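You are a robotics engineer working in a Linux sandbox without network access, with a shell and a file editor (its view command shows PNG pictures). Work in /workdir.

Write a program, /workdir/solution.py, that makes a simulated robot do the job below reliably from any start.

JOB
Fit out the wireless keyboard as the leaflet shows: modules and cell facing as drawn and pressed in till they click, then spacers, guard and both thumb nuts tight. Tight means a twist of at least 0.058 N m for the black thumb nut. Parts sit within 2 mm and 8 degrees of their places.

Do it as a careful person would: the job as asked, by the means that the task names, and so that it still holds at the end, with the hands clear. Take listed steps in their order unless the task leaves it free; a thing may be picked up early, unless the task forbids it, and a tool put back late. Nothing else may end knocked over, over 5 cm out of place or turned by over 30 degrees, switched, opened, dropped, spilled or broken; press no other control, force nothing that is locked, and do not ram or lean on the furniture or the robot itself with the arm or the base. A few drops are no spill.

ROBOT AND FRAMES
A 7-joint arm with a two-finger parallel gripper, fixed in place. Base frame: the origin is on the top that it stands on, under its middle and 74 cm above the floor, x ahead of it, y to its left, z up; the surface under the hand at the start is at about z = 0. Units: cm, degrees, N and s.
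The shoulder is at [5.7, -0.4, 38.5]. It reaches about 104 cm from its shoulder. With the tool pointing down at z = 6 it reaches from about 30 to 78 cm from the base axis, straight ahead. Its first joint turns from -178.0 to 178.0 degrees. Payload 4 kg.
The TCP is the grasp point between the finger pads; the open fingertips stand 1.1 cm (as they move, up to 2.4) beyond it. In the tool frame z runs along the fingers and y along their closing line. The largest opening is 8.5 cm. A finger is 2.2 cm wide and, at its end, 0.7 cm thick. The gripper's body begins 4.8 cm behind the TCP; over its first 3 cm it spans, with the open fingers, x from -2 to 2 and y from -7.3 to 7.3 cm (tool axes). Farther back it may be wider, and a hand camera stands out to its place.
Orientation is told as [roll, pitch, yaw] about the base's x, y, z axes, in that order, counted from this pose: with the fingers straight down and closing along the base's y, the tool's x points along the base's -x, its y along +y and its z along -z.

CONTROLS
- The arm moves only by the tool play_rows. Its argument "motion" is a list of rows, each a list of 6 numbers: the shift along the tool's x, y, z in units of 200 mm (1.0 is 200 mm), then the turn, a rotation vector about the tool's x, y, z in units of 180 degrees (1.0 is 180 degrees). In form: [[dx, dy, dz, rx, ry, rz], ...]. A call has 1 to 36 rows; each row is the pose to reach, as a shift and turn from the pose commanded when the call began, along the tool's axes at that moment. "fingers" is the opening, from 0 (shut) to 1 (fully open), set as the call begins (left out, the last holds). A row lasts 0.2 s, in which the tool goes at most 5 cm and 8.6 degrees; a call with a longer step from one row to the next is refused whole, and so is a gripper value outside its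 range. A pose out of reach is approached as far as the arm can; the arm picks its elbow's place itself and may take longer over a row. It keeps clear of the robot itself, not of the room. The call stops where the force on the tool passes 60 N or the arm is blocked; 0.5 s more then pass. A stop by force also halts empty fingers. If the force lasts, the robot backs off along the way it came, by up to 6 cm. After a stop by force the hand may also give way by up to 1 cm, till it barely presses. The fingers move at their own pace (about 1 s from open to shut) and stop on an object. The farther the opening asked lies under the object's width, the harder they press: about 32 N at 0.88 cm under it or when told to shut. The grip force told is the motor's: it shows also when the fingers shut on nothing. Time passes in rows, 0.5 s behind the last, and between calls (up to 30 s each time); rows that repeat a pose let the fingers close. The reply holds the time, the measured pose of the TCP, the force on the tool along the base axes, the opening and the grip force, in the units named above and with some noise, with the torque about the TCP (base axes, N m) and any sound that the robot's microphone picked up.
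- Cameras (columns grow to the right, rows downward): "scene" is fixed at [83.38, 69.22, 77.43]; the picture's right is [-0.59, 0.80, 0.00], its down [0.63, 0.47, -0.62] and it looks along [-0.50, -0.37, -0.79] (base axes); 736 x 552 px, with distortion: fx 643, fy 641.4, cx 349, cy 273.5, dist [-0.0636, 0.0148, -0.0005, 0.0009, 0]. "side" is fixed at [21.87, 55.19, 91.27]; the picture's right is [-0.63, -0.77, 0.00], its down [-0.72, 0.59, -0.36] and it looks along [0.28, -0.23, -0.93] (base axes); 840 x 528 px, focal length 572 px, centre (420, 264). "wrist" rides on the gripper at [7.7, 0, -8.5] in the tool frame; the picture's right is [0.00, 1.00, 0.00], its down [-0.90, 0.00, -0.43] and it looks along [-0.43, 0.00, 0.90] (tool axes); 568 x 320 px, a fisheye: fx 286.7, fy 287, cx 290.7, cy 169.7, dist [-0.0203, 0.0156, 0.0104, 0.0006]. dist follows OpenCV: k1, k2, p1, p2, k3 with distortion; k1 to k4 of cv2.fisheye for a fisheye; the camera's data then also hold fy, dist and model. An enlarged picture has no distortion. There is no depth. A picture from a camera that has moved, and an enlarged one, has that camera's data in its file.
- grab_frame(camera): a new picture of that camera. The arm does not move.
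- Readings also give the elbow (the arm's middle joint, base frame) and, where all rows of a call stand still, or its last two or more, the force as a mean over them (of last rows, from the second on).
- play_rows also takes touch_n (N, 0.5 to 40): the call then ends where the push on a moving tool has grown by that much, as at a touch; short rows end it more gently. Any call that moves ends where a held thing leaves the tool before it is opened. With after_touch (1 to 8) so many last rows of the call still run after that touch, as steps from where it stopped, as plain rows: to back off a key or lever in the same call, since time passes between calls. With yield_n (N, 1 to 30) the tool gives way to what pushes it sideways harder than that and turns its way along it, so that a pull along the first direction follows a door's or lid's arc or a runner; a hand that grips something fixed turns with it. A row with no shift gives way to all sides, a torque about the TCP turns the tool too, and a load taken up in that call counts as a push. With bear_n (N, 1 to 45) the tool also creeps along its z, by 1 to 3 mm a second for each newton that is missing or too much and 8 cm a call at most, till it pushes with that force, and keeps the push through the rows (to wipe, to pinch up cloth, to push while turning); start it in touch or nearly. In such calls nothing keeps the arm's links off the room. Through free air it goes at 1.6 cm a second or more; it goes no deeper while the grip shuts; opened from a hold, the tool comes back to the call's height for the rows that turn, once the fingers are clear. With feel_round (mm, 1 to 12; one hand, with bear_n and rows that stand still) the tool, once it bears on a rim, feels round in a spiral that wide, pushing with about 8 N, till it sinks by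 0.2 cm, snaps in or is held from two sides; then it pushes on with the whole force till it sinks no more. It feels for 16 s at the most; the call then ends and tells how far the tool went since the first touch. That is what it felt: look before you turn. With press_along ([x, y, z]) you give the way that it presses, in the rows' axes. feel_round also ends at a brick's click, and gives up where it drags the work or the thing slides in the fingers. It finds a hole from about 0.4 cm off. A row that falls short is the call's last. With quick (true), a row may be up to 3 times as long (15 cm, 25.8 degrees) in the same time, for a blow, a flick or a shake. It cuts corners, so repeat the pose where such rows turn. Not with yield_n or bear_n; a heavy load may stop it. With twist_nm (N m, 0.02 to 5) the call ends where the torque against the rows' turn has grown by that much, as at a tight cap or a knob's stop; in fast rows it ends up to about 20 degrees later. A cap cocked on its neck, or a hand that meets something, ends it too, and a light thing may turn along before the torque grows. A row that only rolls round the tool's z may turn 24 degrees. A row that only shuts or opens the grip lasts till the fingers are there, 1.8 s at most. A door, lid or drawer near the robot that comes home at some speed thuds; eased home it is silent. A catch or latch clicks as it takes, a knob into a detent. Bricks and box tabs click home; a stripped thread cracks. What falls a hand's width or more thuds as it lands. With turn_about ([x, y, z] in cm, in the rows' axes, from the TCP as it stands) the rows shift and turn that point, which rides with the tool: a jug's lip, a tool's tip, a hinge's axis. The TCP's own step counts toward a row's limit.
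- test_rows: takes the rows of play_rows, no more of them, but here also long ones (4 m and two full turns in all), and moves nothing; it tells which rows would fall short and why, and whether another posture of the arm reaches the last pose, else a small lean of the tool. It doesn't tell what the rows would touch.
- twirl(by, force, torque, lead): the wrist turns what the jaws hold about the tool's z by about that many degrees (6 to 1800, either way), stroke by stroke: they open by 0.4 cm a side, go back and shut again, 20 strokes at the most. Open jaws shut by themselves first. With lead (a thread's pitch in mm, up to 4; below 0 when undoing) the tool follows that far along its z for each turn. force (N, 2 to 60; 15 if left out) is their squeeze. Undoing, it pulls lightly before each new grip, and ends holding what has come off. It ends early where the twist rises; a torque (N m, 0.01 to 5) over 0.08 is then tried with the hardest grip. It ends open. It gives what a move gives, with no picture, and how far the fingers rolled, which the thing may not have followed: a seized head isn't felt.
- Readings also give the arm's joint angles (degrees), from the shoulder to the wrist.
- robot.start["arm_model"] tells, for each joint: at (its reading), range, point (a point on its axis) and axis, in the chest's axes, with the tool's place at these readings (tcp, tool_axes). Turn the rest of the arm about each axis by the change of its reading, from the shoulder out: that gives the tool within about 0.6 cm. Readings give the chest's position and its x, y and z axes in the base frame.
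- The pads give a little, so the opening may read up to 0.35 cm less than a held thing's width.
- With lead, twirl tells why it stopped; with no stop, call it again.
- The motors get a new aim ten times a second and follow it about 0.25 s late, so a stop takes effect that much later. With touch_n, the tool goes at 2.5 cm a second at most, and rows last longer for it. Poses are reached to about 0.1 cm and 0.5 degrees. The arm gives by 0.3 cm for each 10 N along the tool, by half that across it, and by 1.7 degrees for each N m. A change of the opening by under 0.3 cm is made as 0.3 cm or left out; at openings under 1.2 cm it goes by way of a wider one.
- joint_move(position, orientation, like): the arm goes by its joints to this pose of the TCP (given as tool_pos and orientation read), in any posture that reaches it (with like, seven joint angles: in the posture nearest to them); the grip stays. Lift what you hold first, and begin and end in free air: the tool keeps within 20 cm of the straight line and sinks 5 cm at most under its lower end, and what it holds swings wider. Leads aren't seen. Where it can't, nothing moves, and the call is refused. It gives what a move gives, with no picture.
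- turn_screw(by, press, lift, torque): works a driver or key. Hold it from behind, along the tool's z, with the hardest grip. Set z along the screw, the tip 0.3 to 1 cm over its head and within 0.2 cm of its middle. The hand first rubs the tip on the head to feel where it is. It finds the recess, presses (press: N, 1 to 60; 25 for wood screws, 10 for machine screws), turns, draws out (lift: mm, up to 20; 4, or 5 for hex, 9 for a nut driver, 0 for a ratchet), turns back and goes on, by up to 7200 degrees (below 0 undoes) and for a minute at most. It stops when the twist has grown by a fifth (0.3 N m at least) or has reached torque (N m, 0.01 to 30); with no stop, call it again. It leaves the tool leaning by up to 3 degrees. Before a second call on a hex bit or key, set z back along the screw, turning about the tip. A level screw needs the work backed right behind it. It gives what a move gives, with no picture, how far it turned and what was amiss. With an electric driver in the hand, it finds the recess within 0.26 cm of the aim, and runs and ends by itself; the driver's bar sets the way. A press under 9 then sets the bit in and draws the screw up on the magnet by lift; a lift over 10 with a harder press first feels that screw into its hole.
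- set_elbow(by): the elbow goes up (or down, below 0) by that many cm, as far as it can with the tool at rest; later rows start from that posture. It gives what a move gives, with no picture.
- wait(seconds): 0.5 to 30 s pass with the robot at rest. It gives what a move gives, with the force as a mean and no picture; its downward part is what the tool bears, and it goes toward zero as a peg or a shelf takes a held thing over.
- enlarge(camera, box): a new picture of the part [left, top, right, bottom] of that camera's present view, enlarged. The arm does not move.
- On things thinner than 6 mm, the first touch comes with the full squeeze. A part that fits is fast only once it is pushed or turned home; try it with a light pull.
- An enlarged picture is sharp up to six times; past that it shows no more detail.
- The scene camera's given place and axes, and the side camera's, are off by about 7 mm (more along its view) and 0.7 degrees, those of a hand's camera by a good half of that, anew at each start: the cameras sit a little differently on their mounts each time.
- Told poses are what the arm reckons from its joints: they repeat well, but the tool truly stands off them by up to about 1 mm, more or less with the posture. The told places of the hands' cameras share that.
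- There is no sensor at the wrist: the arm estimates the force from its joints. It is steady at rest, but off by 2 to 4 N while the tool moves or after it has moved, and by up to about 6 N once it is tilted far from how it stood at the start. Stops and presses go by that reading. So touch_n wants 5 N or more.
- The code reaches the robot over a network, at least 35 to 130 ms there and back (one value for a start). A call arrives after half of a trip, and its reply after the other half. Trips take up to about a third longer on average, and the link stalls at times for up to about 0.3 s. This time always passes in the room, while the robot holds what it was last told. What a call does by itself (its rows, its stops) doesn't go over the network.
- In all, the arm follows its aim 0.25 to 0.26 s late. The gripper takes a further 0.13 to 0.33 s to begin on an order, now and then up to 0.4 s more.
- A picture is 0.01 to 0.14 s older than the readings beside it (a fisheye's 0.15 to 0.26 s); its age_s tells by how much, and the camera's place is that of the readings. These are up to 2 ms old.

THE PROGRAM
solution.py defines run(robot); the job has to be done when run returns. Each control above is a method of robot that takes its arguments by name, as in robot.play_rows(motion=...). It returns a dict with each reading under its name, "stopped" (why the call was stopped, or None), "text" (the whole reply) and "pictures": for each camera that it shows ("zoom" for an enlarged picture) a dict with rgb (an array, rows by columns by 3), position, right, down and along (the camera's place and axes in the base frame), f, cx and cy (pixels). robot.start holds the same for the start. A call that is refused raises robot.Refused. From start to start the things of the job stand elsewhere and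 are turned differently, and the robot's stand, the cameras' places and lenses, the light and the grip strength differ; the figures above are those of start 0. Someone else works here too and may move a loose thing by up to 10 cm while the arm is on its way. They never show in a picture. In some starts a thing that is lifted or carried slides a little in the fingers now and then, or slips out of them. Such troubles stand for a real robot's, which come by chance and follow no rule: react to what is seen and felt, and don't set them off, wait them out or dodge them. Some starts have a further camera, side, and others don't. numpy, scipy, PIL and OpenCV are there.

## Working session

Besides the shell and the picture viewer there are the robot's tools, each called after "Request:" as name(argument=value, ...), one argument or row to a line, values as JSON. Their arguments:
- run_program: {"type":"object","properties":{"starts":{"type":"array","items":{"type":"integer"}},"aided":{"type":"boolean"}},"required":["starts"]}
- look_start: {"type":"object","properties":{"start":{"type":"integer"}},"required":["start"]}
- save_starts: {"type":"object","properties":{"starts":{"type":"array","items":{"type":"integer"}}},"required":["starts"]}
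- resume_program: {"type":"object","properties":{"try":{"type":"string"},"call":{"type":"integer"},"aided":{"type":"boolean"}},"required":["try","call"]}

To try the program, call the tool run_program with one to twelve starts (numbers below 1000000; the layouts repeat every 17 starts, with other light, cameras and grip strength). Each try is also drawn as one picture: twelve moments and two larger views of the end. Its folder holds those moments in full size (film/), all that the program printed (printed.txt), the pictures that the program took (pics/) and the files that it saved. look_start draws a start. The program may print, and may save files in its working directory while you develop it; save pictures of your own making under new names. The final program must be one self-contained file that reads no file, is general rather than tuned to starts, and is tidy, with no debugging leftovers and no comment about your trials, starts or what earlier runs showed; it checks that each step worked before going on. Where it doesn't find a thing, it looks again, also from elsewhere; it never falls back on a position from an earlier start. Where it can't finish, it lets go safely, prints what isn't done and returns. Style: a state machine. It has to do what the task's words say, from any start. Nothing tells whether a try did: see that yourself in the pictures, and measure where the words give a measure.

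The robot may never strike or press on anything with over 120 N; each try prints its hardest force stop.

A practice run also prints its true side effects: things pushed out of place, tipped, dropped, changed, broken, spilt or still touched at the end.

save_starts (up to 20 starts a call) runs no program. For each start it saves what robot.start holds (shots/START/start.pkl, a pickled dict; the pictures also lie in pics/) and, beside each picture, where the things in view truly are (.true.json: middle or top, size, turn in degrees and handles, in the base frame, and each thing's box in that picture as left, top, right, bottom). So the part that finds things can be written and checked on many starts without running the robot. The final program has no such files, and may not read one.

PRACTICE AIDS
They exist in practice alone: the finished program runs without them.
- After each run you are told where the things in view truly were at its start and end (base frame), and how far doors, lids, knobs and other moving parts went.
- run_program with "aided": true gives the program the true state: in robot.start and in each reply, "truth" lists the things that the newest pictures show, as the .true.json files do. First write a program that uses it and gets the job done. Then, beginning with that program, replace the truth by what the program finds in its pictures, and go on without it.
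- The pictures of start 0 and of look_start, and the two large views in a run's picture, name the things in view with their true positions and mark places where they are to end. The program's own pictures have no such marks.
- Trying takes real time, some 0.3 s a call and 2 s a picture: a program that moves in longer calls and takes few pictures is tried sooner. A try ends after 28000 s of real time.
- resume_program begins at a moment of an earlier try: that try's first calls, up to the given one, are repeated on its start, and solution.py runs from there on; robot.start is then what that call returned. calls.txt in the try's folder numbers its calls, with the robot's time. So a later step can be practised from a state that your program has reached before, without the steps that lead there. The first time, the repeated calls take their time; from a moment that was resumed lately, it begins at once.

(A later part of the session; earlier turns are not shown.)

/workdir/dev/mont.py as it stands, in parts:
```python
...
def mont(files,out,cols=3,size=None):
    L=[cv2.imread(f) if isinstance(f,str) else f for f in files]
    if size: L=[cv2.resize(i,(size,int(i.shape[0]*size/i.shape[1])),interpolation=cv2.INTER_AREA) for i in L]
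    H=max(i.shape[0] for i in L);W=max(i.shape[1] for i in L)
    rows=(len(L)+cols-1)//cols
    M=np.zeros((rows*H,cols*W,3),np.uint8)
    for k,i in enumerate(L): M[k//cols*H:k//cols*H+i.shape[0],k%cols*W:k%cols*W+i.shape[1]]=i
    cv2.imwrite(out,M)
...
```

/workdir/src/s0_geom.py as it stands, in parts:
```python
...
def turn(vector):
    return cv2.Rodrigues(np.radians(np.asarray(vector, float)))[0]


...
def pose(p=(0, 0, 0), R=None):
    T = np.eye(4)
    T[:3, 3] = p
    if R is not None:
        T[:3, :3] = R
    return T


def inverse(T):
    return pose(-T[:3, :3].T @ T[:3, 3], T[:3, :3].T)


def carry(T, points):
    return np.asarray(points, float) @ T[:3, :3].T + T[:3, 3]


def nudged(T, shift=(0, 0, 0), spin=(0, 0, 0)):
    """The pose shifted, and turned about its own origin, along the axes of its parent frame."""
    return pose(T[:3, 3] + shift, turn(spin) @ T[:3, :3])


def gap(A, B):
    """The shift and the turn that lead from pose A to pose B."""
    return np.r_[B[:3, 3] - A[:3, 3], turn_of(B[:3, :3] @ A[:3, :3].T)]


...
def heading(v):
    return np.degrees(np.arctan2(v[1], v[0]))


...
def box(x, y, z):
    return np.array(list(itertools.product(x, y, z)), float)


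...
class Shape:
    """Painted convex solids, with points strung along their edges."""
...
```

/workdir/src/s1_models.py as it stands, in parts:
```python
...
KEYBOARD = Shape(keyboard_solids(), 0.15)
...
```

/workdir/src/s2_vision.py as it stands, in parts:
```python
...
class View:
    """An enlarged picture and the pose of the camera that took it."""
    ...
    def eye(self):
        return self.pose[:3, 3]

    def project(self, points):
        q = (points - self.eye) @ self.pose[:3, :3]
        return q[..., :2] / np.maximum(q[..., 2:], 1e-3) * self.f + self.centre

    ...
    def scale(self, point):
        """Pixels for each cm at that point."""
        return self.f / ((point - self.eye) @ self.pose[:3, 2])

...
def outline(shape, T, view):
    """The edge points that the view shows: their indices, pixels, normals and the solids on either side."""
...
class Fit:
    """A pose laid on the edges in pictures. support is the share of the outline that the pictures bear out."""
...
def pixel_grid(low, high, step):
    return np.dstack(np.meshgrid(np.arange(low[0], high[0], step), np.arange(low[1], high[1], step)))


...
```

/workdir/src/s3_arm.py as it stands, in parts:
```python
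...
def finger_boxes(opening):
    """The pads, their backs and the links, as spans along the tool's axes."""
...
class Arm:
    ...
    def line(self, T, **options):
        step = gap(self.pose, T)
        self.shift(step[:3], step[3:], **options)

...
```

```bash
cd /workdir && cat > dev/ds.py <<'EOF'
import glob,pickle,sys,time
for _f in sorted(glob.glob('/workdir/src/s*.py')): exec(compile(open(_f).read(),_f,'exec'))
sys.path.insert(0,'/workdir/dev'); from mont import mont
np.set_printoptions(precision=3,suppress=True,linewidth=200)
def load(s):
    f=[g for g in glob.glob(f'/workdir/runs/0*_start{s}/data.pkl') if int(g.split('/')[-2][:3]) in (8,9,10)][0]
    D=pickle.load(open(f,'rb'))
    try: D.update(pickle.load(open(f'/workdir/dev/cal/{s}.pkl','rb')))
    except FileNotFoundError: pass
    return D
def view(D,e,corr=None):
    p=dict(e['pic']); p['rgb']=cv2.imdecode(p['rgb'],1)
    v=View(p,(D['corr'] if corr is None else corr) if e['cam']=='wrist' else np.eye(4)); v.rgb=p['rgb']; v.tool=e['tool']
    if e['cam']=='wrist': v.masks=[(Shape([("black", box(*spans)) for spans in finger_boxes(e['opening'])], 10),e['tool'])]
    return v
def views(D,tag): return [view(D,e) for e in D['log'] if e['tag']==tag]
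def parts(D):
    out=[]
    for e in D['log']:
        if isinstance(e['tag'],dict) and e['tag'] not in out: out.append(e['tag'])
    return out
def bgr(v,g=0.7): return np.ascontiguousarray((255*(v.rgb/255.)**g).astype(np.uint8)[...,::-1])
def overlay(shape,T,v,z=1,crop=None,im=None,col=(0,255,255)):
    i,uv,n,_=outline(shape,T,v)
    if im is None: im=cv2.resize(bgr(v),None,fx=z,fy=z,interpolation=cv2.INTER_CUBIC)
    for q in (uv+.5)*z-.5: cv2.circle(im,(int(round(q[0]*16)),int(round(q[1]*16))),10,col,-1,cv2.LINE_AA,4)
    if crop:
        c=(v.project(T[:3,3])*z).astype(int); c=np.clip(c,crop//2,np.array(im.shape[1::-1])-crop//2); im=im[c[1]-crop//2:c[1]+crop//2,c[0]-crop//2:c[0]+crop//2]
    return im
def ortho(v,T,xr,yr,z,res):
    g=pixel_grid((xr[0],-yr[1]),(xr[1],-yr[0]),1/res)*[1,-1]
    P=carry(T,np.dstack([g,np.full(g.shape[:2],z)])); uv=v.project(P).astype(np.float32)
    return cv2.remap(bgr(v),uv[...,0],uv[...,1],cv2.INTER_CUBIC)
EOF
cat > dev/t1.py <<'EOF'
exec(open('/workdir/dev/ds.py').read())
D=load(0); V=views(D,'calib')
mont([overlay(KEYBOARD,D['kit'],v) for v in V],'/workdir/v/a.png',4,470)
EOF
python3 dev/t1.py
```

```text
(no output)
```

View /workdir/v/a.png

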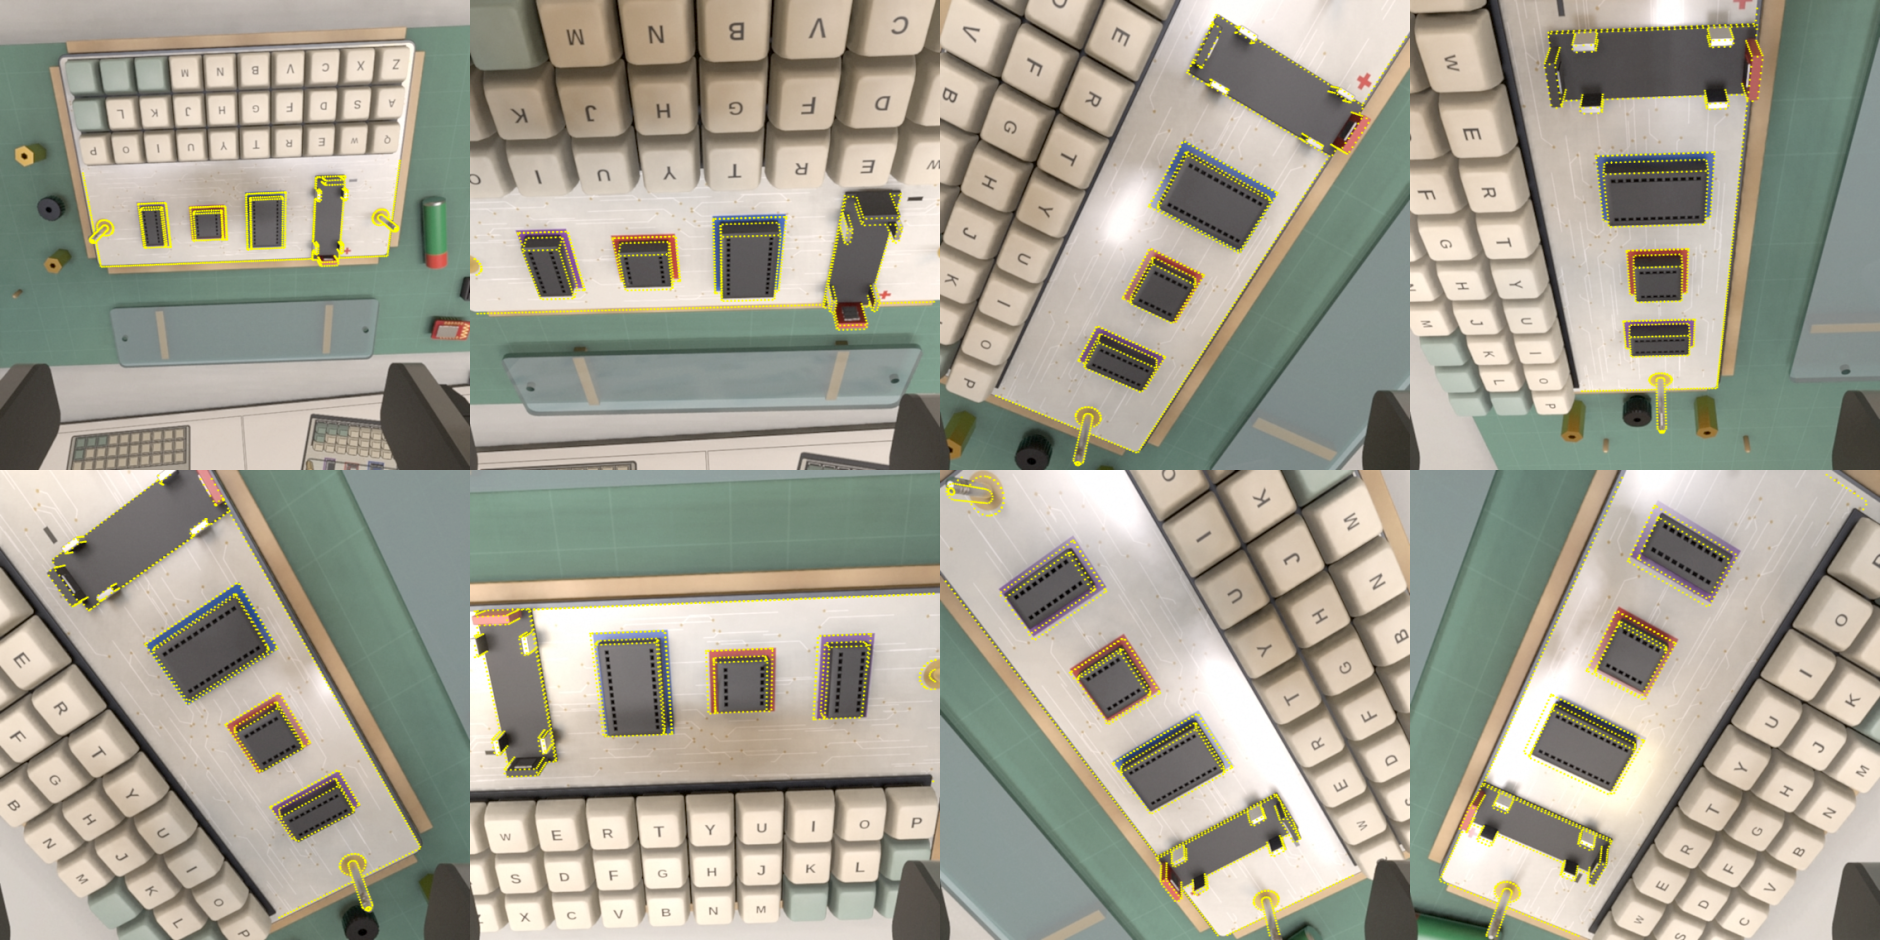

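```bash
cd /workdir && mkdir -p dev/cal && cat > dev/t2.py <<'EOF'
exec(open('/workdir/dev/ds.py').read())
def solve(views,fits,kit,corr):
    play = np.diag(np.square([0.03, 0.03, 0.03, 0.06, 0.06, 0.06]))
    best=max(f.support for f in fits)
    S=[(v,f) for v,f in zip(views,fits) if f.support>0.85*best]
    weights = [np.linalg.cholesky(np.linalg.inv(np.linalg.inv(fit.certainty) + play)).T for _, fit in S]
    def unpack(x): return pose(x[:3], turn(x[3:6])), nudged(kit, x[6:9], Z * x[9])
    def errors(x):
        correction, true_kit = unpack(x)
        return np.concatenate([W @ gap(view.told @ correction @ inverse(view.pose) @ fit.pose, true_kit) for W, (view, fit) in zip(weights, S)] + [x[:6] / 0.5, [unpack(x)[1][2, 3] / 0.1]])
    s=least_squares(errors,np.zeros(10),loss='soft_l1')
    return (*unpack(s.x),s)
for st in range(17):
    D=load(st); V=views(D,'calib'); kit=D['kit']; corr=D['corr']
    for reaches in ((10,8,6,4,3,2),(5,3,2)):
        fits=[Fit(KEYBOARD,kit,[v],reaches,(.3,.3,.3,1,1,1)) for v in V]
        corr,kit,s=solve(V,fits,kit,corr)
        for v in V: v.pose=v.told@corr
    print(st,s.x[:6],kit[:3,3],round(heading(kit[:3,0]),2),np.abs(s.fun).max().round(1),s.fun.std().round(2),np.array([f.support for f in fits]).round(2))
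    pickle.dump(dict(kit=kit,corr=corr),open(f'/workdir/dev/cal/{st}.pkl','wb'))
EOF
time python3 dev/t2.py
```

```text
0 [0.359 0.335 1.304 0.053 0.251 0.135] [45.054 33.218  0.043] -179.97 2.6 0.71 [0.91 0.93 0.91 0.92 0.92 0.93 0.93 0.86]
1 [-0.437 -0.37  -0.585  0.349  0.224  0.607] [44.961 33.156  0.001] 179.85 2.3 0.83 [0.94 0.95 0.94 0.95 0.93 0.95 0.91 0.93]
2 [ 0.323  0.001 -0.129 -0.257 -0.019  0.137] [55.287  8.389  0.011] 45.01 2.9 0.84 [0.96 0.95 0.95 0.92 0.96 0.9  0.96 0.91]
3 [ 0.36   0.103 -0.093 -0.139  0.048  0.311] [44.947 33.218  0.011] 179.79 3.6 0.73 [0.89 0.94 0.89 0.91 0.88 0.92 0.9  0.87]
4 [-0.185  0.341  0.182 -0.184 -0.22  -0.077] [55.288  8.346  0.018] 45.17 3.1 0.75 [0.89 0.9  0.86 0.85 0.93 0.9  0.89 0.89]
5 [-0.163  0.089 -0.002 -0.004  0.042 -0.451] [55.266  8.412  0.013] 45.01 2.6 0.83 [0.95 0.96 0.94 0.92 0.96 0.91 0.94 0.91]
6 [-0.026  0.151  0.649  0.526 -0.166  0.097] [38.15  39.993 -0.033] 89.76 3.2 0.86 [0.93 0.94 0.92 0.91 0.94 0.95 0.9  0.88]
7 [-0.048  0.331  0.381 -0.071  0.087 -0.095] [33.1   44.989 -0.015] 90.13 3.1 0.66 [0.89 0.9  0.88 0.83 0.93 0.9  0.89 0.87]
8 [-0.173  0.109  0.391 -0.279 -0.061 -0.118] [55.269  8.385  0.028] 45.13 2.9 0.73 [0.91 0.94 0.9  0.9  0.94 0.91 0.91 0.91]
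9 [ 0.069 -0.194 -0.406 -0.047 -0.131  0.254] [44.994 33.165 -0.031] 179.92 1.5 0.55 [0.95 0.94 0.94 0.95 0.93 0.94 0.93 0.9 ]
10 [-0.199  0.145  0.543 -0.41   0.554  0.449] [55.346  8.439 -0.093] 44.89 3.5 1.23 [0.91 0.93 0.88 0.86 0.93 0.9  0.92 0.89]
11 [-0.201  0.185 -0.053 -0.132 -0.047 -0.172] [51.72  11.92  -0.007] 45.22 2.4 0.68 [0.87 0.89 0.87 0.84 0.93 0.9  0.86 0.88]
12 [-0.424  0.126  0.084  0.009 -0.029  0.401] [55.282  8.364 -0.005] 44.64 3.7 0.89 [0.94 0.94 0.89 0.94 0.95 0.92 0.96 0.91]
13 [-0.392  0.058 -0.104  0.09  -0.377 -0.21 ] [44.687  4.841 -0.019] 45.03 2.1 0.61 [0.94 0.94 0.89 0.93 0.95 0.91 0.95 0.92]
14 [-0.075 -0.039  0.704  0.039  0.418  0.1  ] [45.094 33.214 -0.   ] -179.84 3.7 0.9 [0.94 0.94 0.92 0.96 0.9  0.94 0.94 0.91]
15 [-0.25  -0.244  0.504  0.09   0.242  0.174] [38.218 45.008 -0.002] 90.03 2.5 0.9 [0.92 0.93 0.89 0.92 0.95 0.97 0.91 0.91]
16 [-0.118  0.586 -0.185  0.616 -0.349 -0.221] [48.241 15.467 -0.04 ] 45.17 2.6 0.77 [0.91 0.93 0.92 0.91 0.95 0.92 0.94 0.89]
real	0m15.512s
user	0m29.952s
sys	0m0.124s
```

```bash
cd /workdir && cat > dev/t3.py <<'EOF'
exec(open('/workdir/dev/ds.py').read())
ims=[]
for st in (0,7,16):
    D=load(st)
    for tag in ('survey-1','survey1'):
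        ims+=[bgr(v) for v in views(D,tag)]
mont(ims,'/workdir/v/a.png',4,480)
EOF
python3 dev/t3.py
```

```text
(no output)
```

View /workdir/v/a.png

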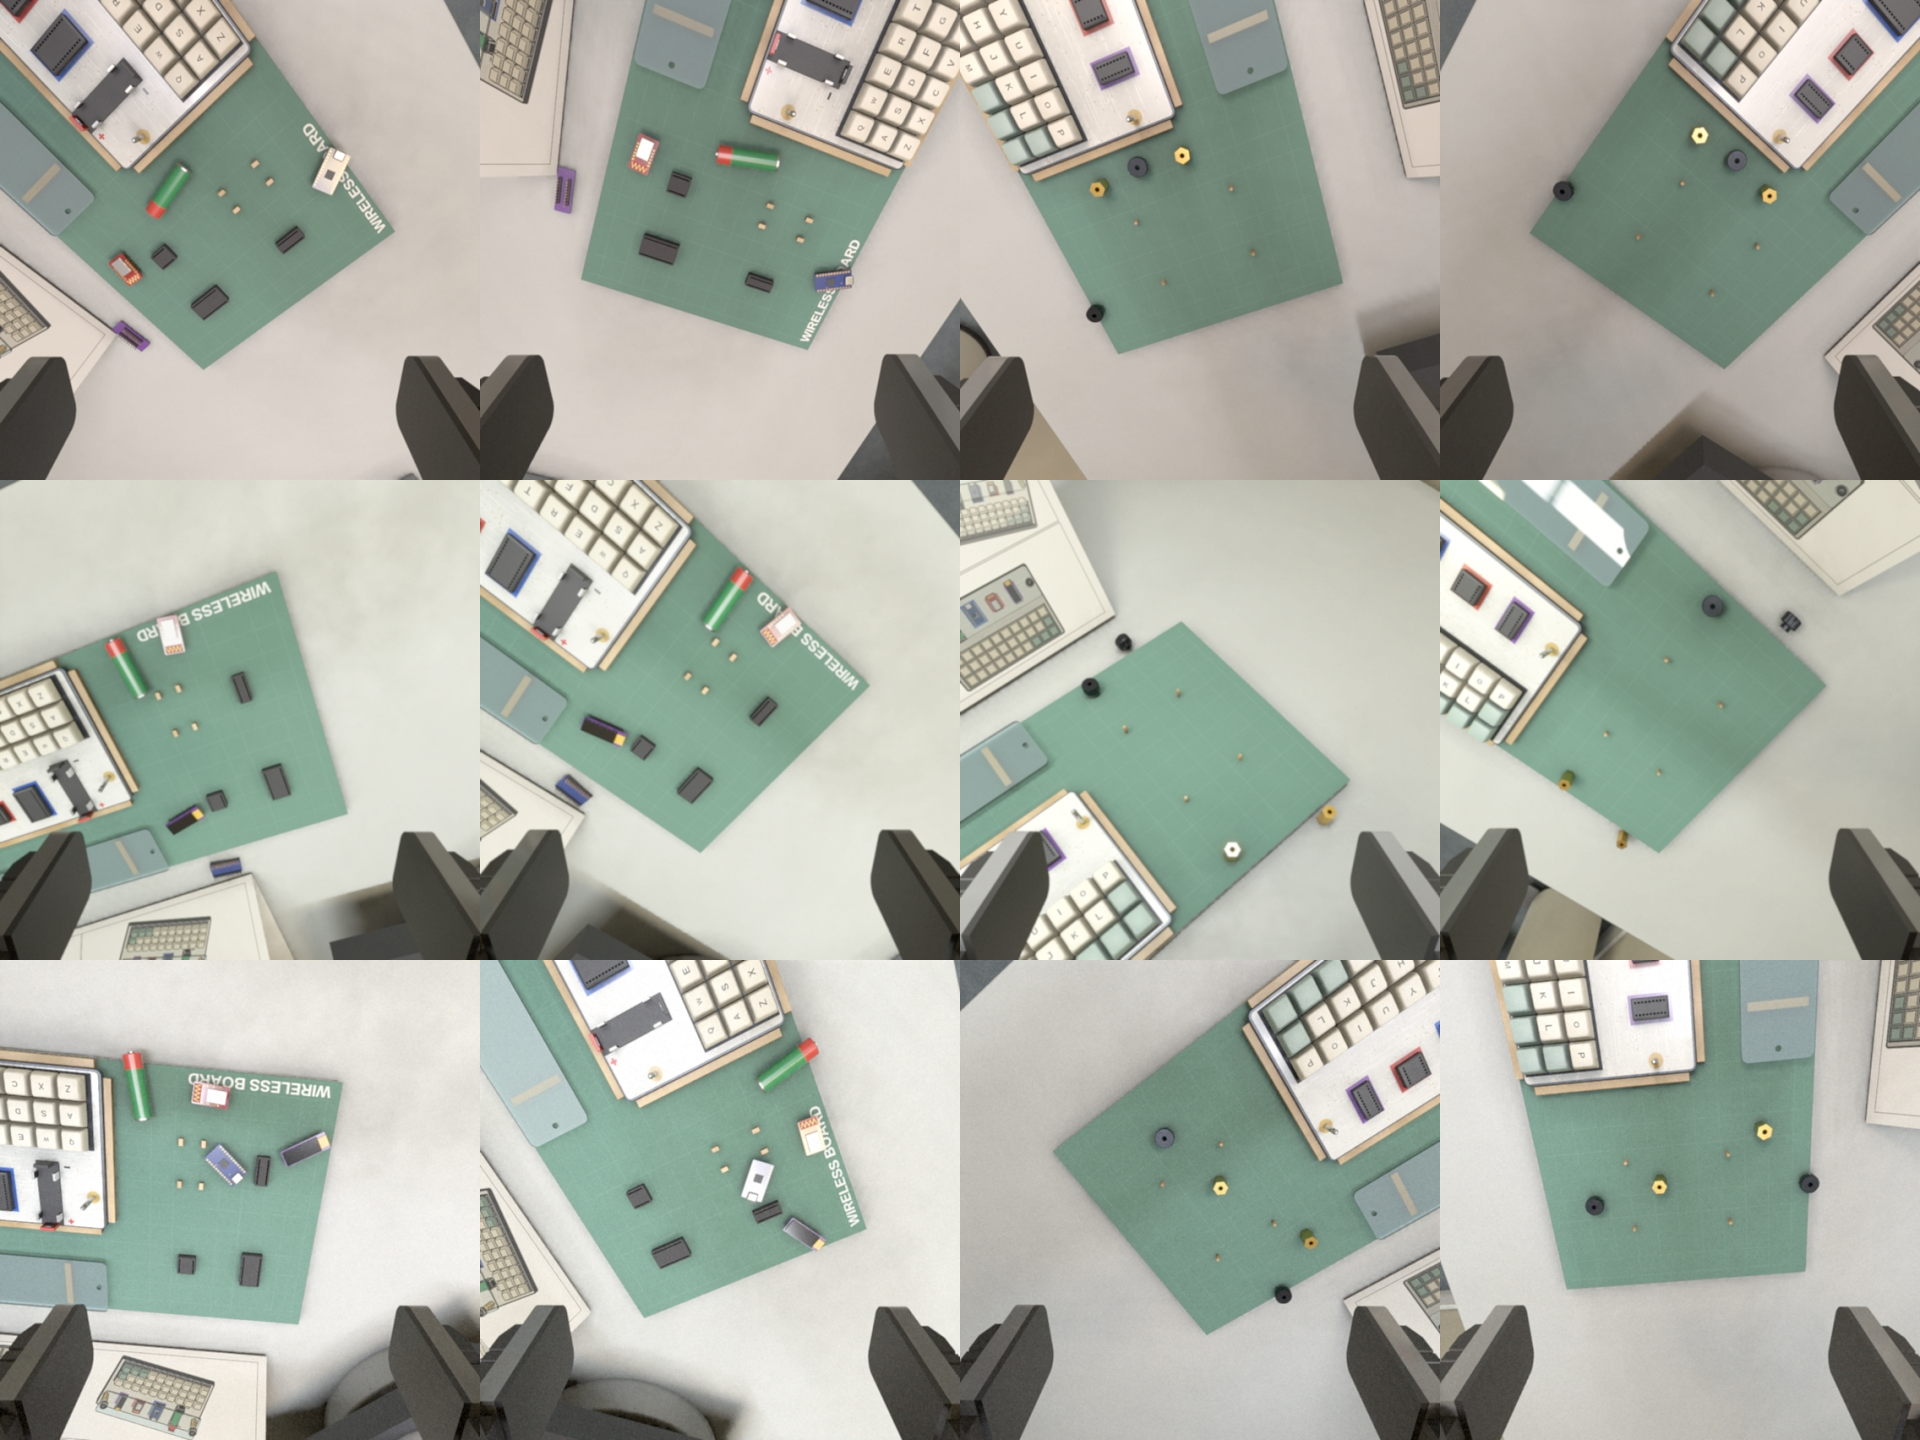

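```bash
cd /workdir && cat > dev/t3.py <<'EOF'
exec(open('/workdir/dev/ds.py').read())
out=[]
for tag,xr in (('survey-1',(-30,-8)),('survey1',(8,30))):
    ims=[]
    for st in range(17):
        D=load(st)
        ims+=[ortho(v,D['kit'],xr,(-13,13),1.5,36) for v in views(D,tag)]
    im=np.median(ims,0).astype(np.uint8)
    for x in range(xr[0],xr[1],2): cv2.putText(im,str(x),((x-xr[0])*36,12),0,0.4,(0,0,255)); cv2.line(im,((x-xr[0])*36,0),((x-xr[0])*36,2000),(0,0,255),1) if x%4==0 else 0
    for y in range(-12,13,2): cv2.putText(im,str(y),(0,(13-y)*36),0,0.4,(0,0,255)); cv2.line(im,(0,(13-y)*36),(2000,(13-y)*36),(0,0,255),1) if y%4==0 else 0
    out.append(im)
mont(out,'/workdir/v/a.png',2)
EOF
python3 dev/t3.py
```

```text
(no output)
```

View /workdir/v/a.png

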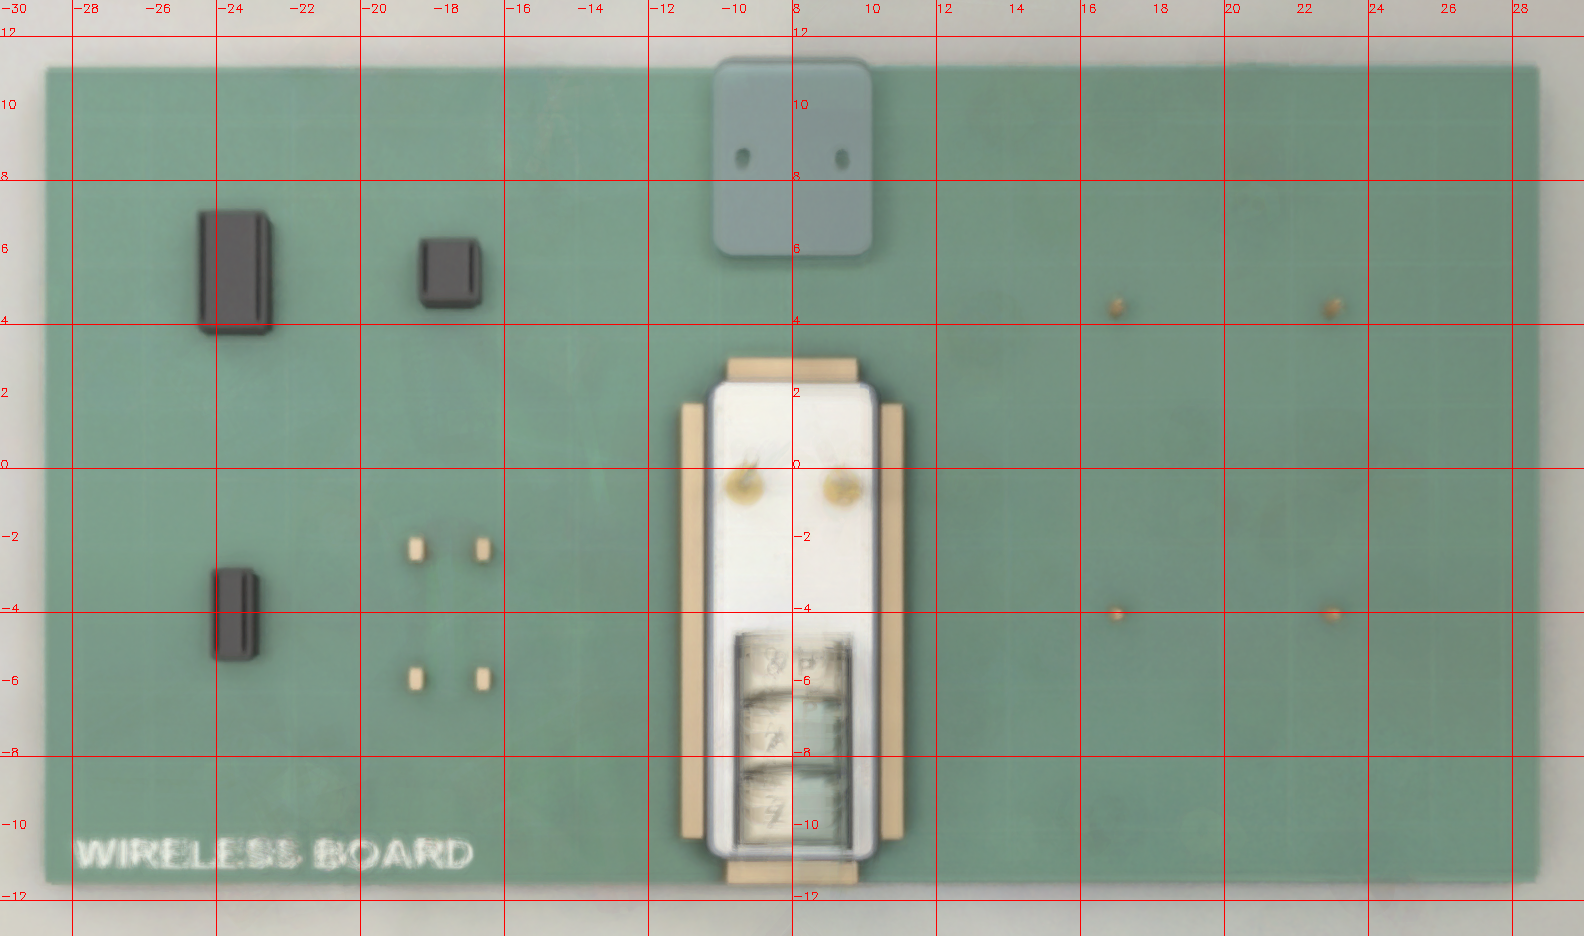

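```bash
cd /workdir && cat > dev/t4.py <<'EOF'
exec(open('/workdir/dev/ds.py').read())
name=sys.argv[1]; ims=[]
for st in map(int,sys.argv[2].split(',')):
    D=load(st)
    for t in parts(D):
        if t['name'].startswith(name) and (len(sys.argv)<6 or t.get('tilt',0)>20):
            print(st,t)
            for v in views(D,t):
                c=v.project(np.array(t['centre'])).astype(int); h=int(v.scale(np.array(t['centre']))*float(sys.argv[3])); c=np.clip(c,h,568-h)
                ims.append(cv2.resize(bgr(v,0.6)[c[1]-h:c[1]+h,c[0]-h:c[0]+h],(int(sys.argv[4]),)*2,interpolation=cv2.INTER_CUBIC))
mont(ims,'/workdir/v/a.png',6 if int(sys.argv[4])<400 else 3)
EOF
python3 dev/t4.py blue 2,5,7,10,15,16 2.2 320
```

```text
2 {'name': 'blue controller module', 'centre': [38.3, -6.3, 1.6], 'size': [1.8, 3.4, 1.3], 'yaw': 161.0, 'tilt': 0, 'foot_top_z': [1.0, 2.3]}
5 {'name': 'blue controller module', 'centre': [41.3, -2.4, 1.6], 'size': [1.8, 3.4, 1.3], 'yaw': -127.0, 'tilt': 0, 'foot_top_z': [1.0, 2.3]}
7 {'name': 'blue controller module', 'centre': [19.2, 29.9, 0.5], 'size': [1.8, 3.4, 1.3], 'yaw': 170.0, 'tilt': 173, 'foot_top_z': [-0.3, 1.4]}
10 {'name': 'blue controller module', 'centre': [48.7, -19.0, 0.5], 'size': [1.8, 3.4, 1.3], 'yaw': -85.0, 'tilt': 173, 'foot_top_z': [-0.3, 1.4]}
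15 {'name': 'blue controller module', 'centre': [28.4, 31.3, 1.6], 'size': [1.8, 3.4, 1.3], 'yaw': 110.0, 'tilt': 0, 'foot_top_z': [1.0, 2.3]}
16 {'name': 'blue controller module', 'centre': [36.8, -2.0, 1.6], 'size': [1.8, 3.4, 1.3], 'yaw': 94.0, 'tilt': 0, 'foot_top_z': [1.0, 2.3]}
```

View /workdir/v/a.png

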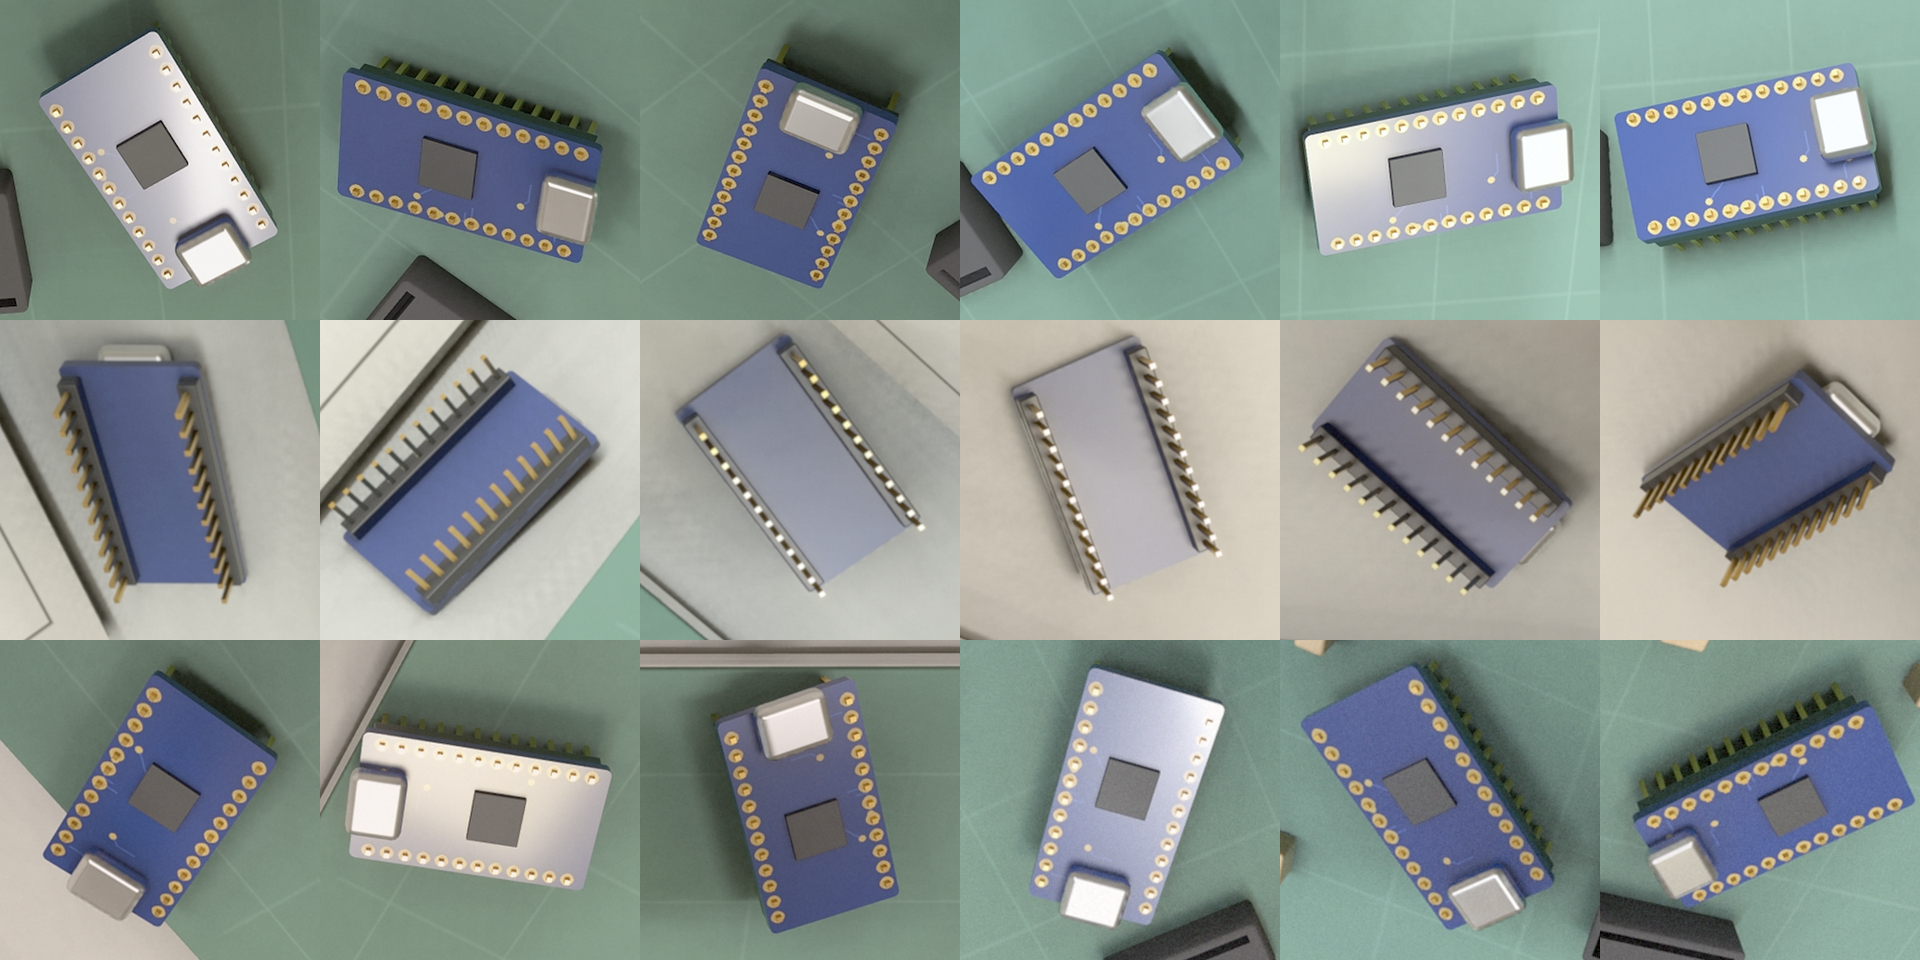

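```bash
cd /workdir && python3 dev/t4.py red 2,3,9,12,14,16 2.0 320 && cp v/a.png v/b.png && python3 dev/t4.py purple 0,4,5,9,10,15,16,3 2.5 320
```

```text
2 {'name': 'red radio module', 'centre': [52.7, -13.8, 0.6], 'size': [1.6, 2.8, 1.2], 'yaw': 138.0, 'tilt': 180, 'foot_top_z': [0.0, 1.2]}
3 {'name': 'red radio module', 'centre': [66.5, 26.6, 1.6], 'size': [1.6, 2.8, 1.2], 'yaw': 127.0, 'tilt': 0, 'foot_top_z': [1.0, 2.2]}
9 {'name': 'red radio module', 'centre': [68.7, 30.3, 1.7], 'size': [1.6, 2.8, 1.2], 'yaw': -44.0, 'tilt': 9, 'foot_top_z': [0.9, 2.5]}
12 {'name': 'red radio module', 'centre': [31.7, -11.5, 0.9], 'size': [1.6, 2.8, 1.2], 'yaw': -141.0, 'tilt': 45, 'foot_top_z': [-0.6, 2.3]}
14 {'name': 'red radio module', 'centre': [67.8, 44.2, 1.6], 'size': [1.6, 2.8, 1.2], 'yaw': -46.0, 'tilt': 0, 'foot_top_z': [1.0, 2.2]}
16 {'name': 'red radio module', 'centre': [41.8, -4.7, 1.6], 'size': [1.6, 2.8, 1.2], 'yaw': -50.0, 'tilt': 0, 'foot_top_z': [1.0, 2.2]}
0 {'name': 'purple display module', 'centre': [66.6, 18.6, 0.6], 'size': [1.4, 3.8, 1.2], 'yaw': 94.0, 'tilt': 180, 'foot_top_z': [0.0, 1.2]}
4 {'name': 'purple display module', 'centre': [40.4, -19.8, 0.6], 'size': [1.4, 3.8, 1.2], 'yaw': -98.0, 'tilt': 69, 'foot_top_z': [-0.3, 1.5]}
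5 {'name': 'purple display module', 'centre': [30.8, 1.6, 1.0], 'size': [1.4, 3.8, 1.2], 'yaw': -92.0, 'tilt': 32, 'foot_top_z': [-0.5, 2.5]}
9 {'name': 'purple display module', 'centre': [68.6, 47.4, 0.6], 'size': [1.4, 3.8, 1.2], 'yaw': 89.0, 'tilt': 180, 'foot_top_z': [0.0, 1.2]}
10 {'name': 'purple display module', 'centre': [29.0, 2.4, 0.6], 'size': [1.4, 3.8, 1.2], 'yaw': -34.0, 'tilt': 180, 'foot_top_z': [0.0, 1.2]}
15 {'name': 'purple display module', 'centre': [33.3, 14.8, 0.7], 'size': [1.4, 3.8, 1.2], 'yaw': -4.0, 'tilt': 5, 'foot_top_z': [-0.1, 1.5]}
16 {'name': 'purple display module', 'centre': [33.7, -7.8, 1.6], 'size': [1.4, 3.8, 1.2], 'yaw': 166.0, 'tilt': 0, 'foot_top_z': [1.0, 2.2]}
3 {'name': 'purple display module', 'centre': [67.1, 34.2, 1.6], 'size': [1.4, 3.8, 1.2], 'yaw': -102.0, 'tilt': 0, 'foot_top_z': [1.0, 2.2]}
```

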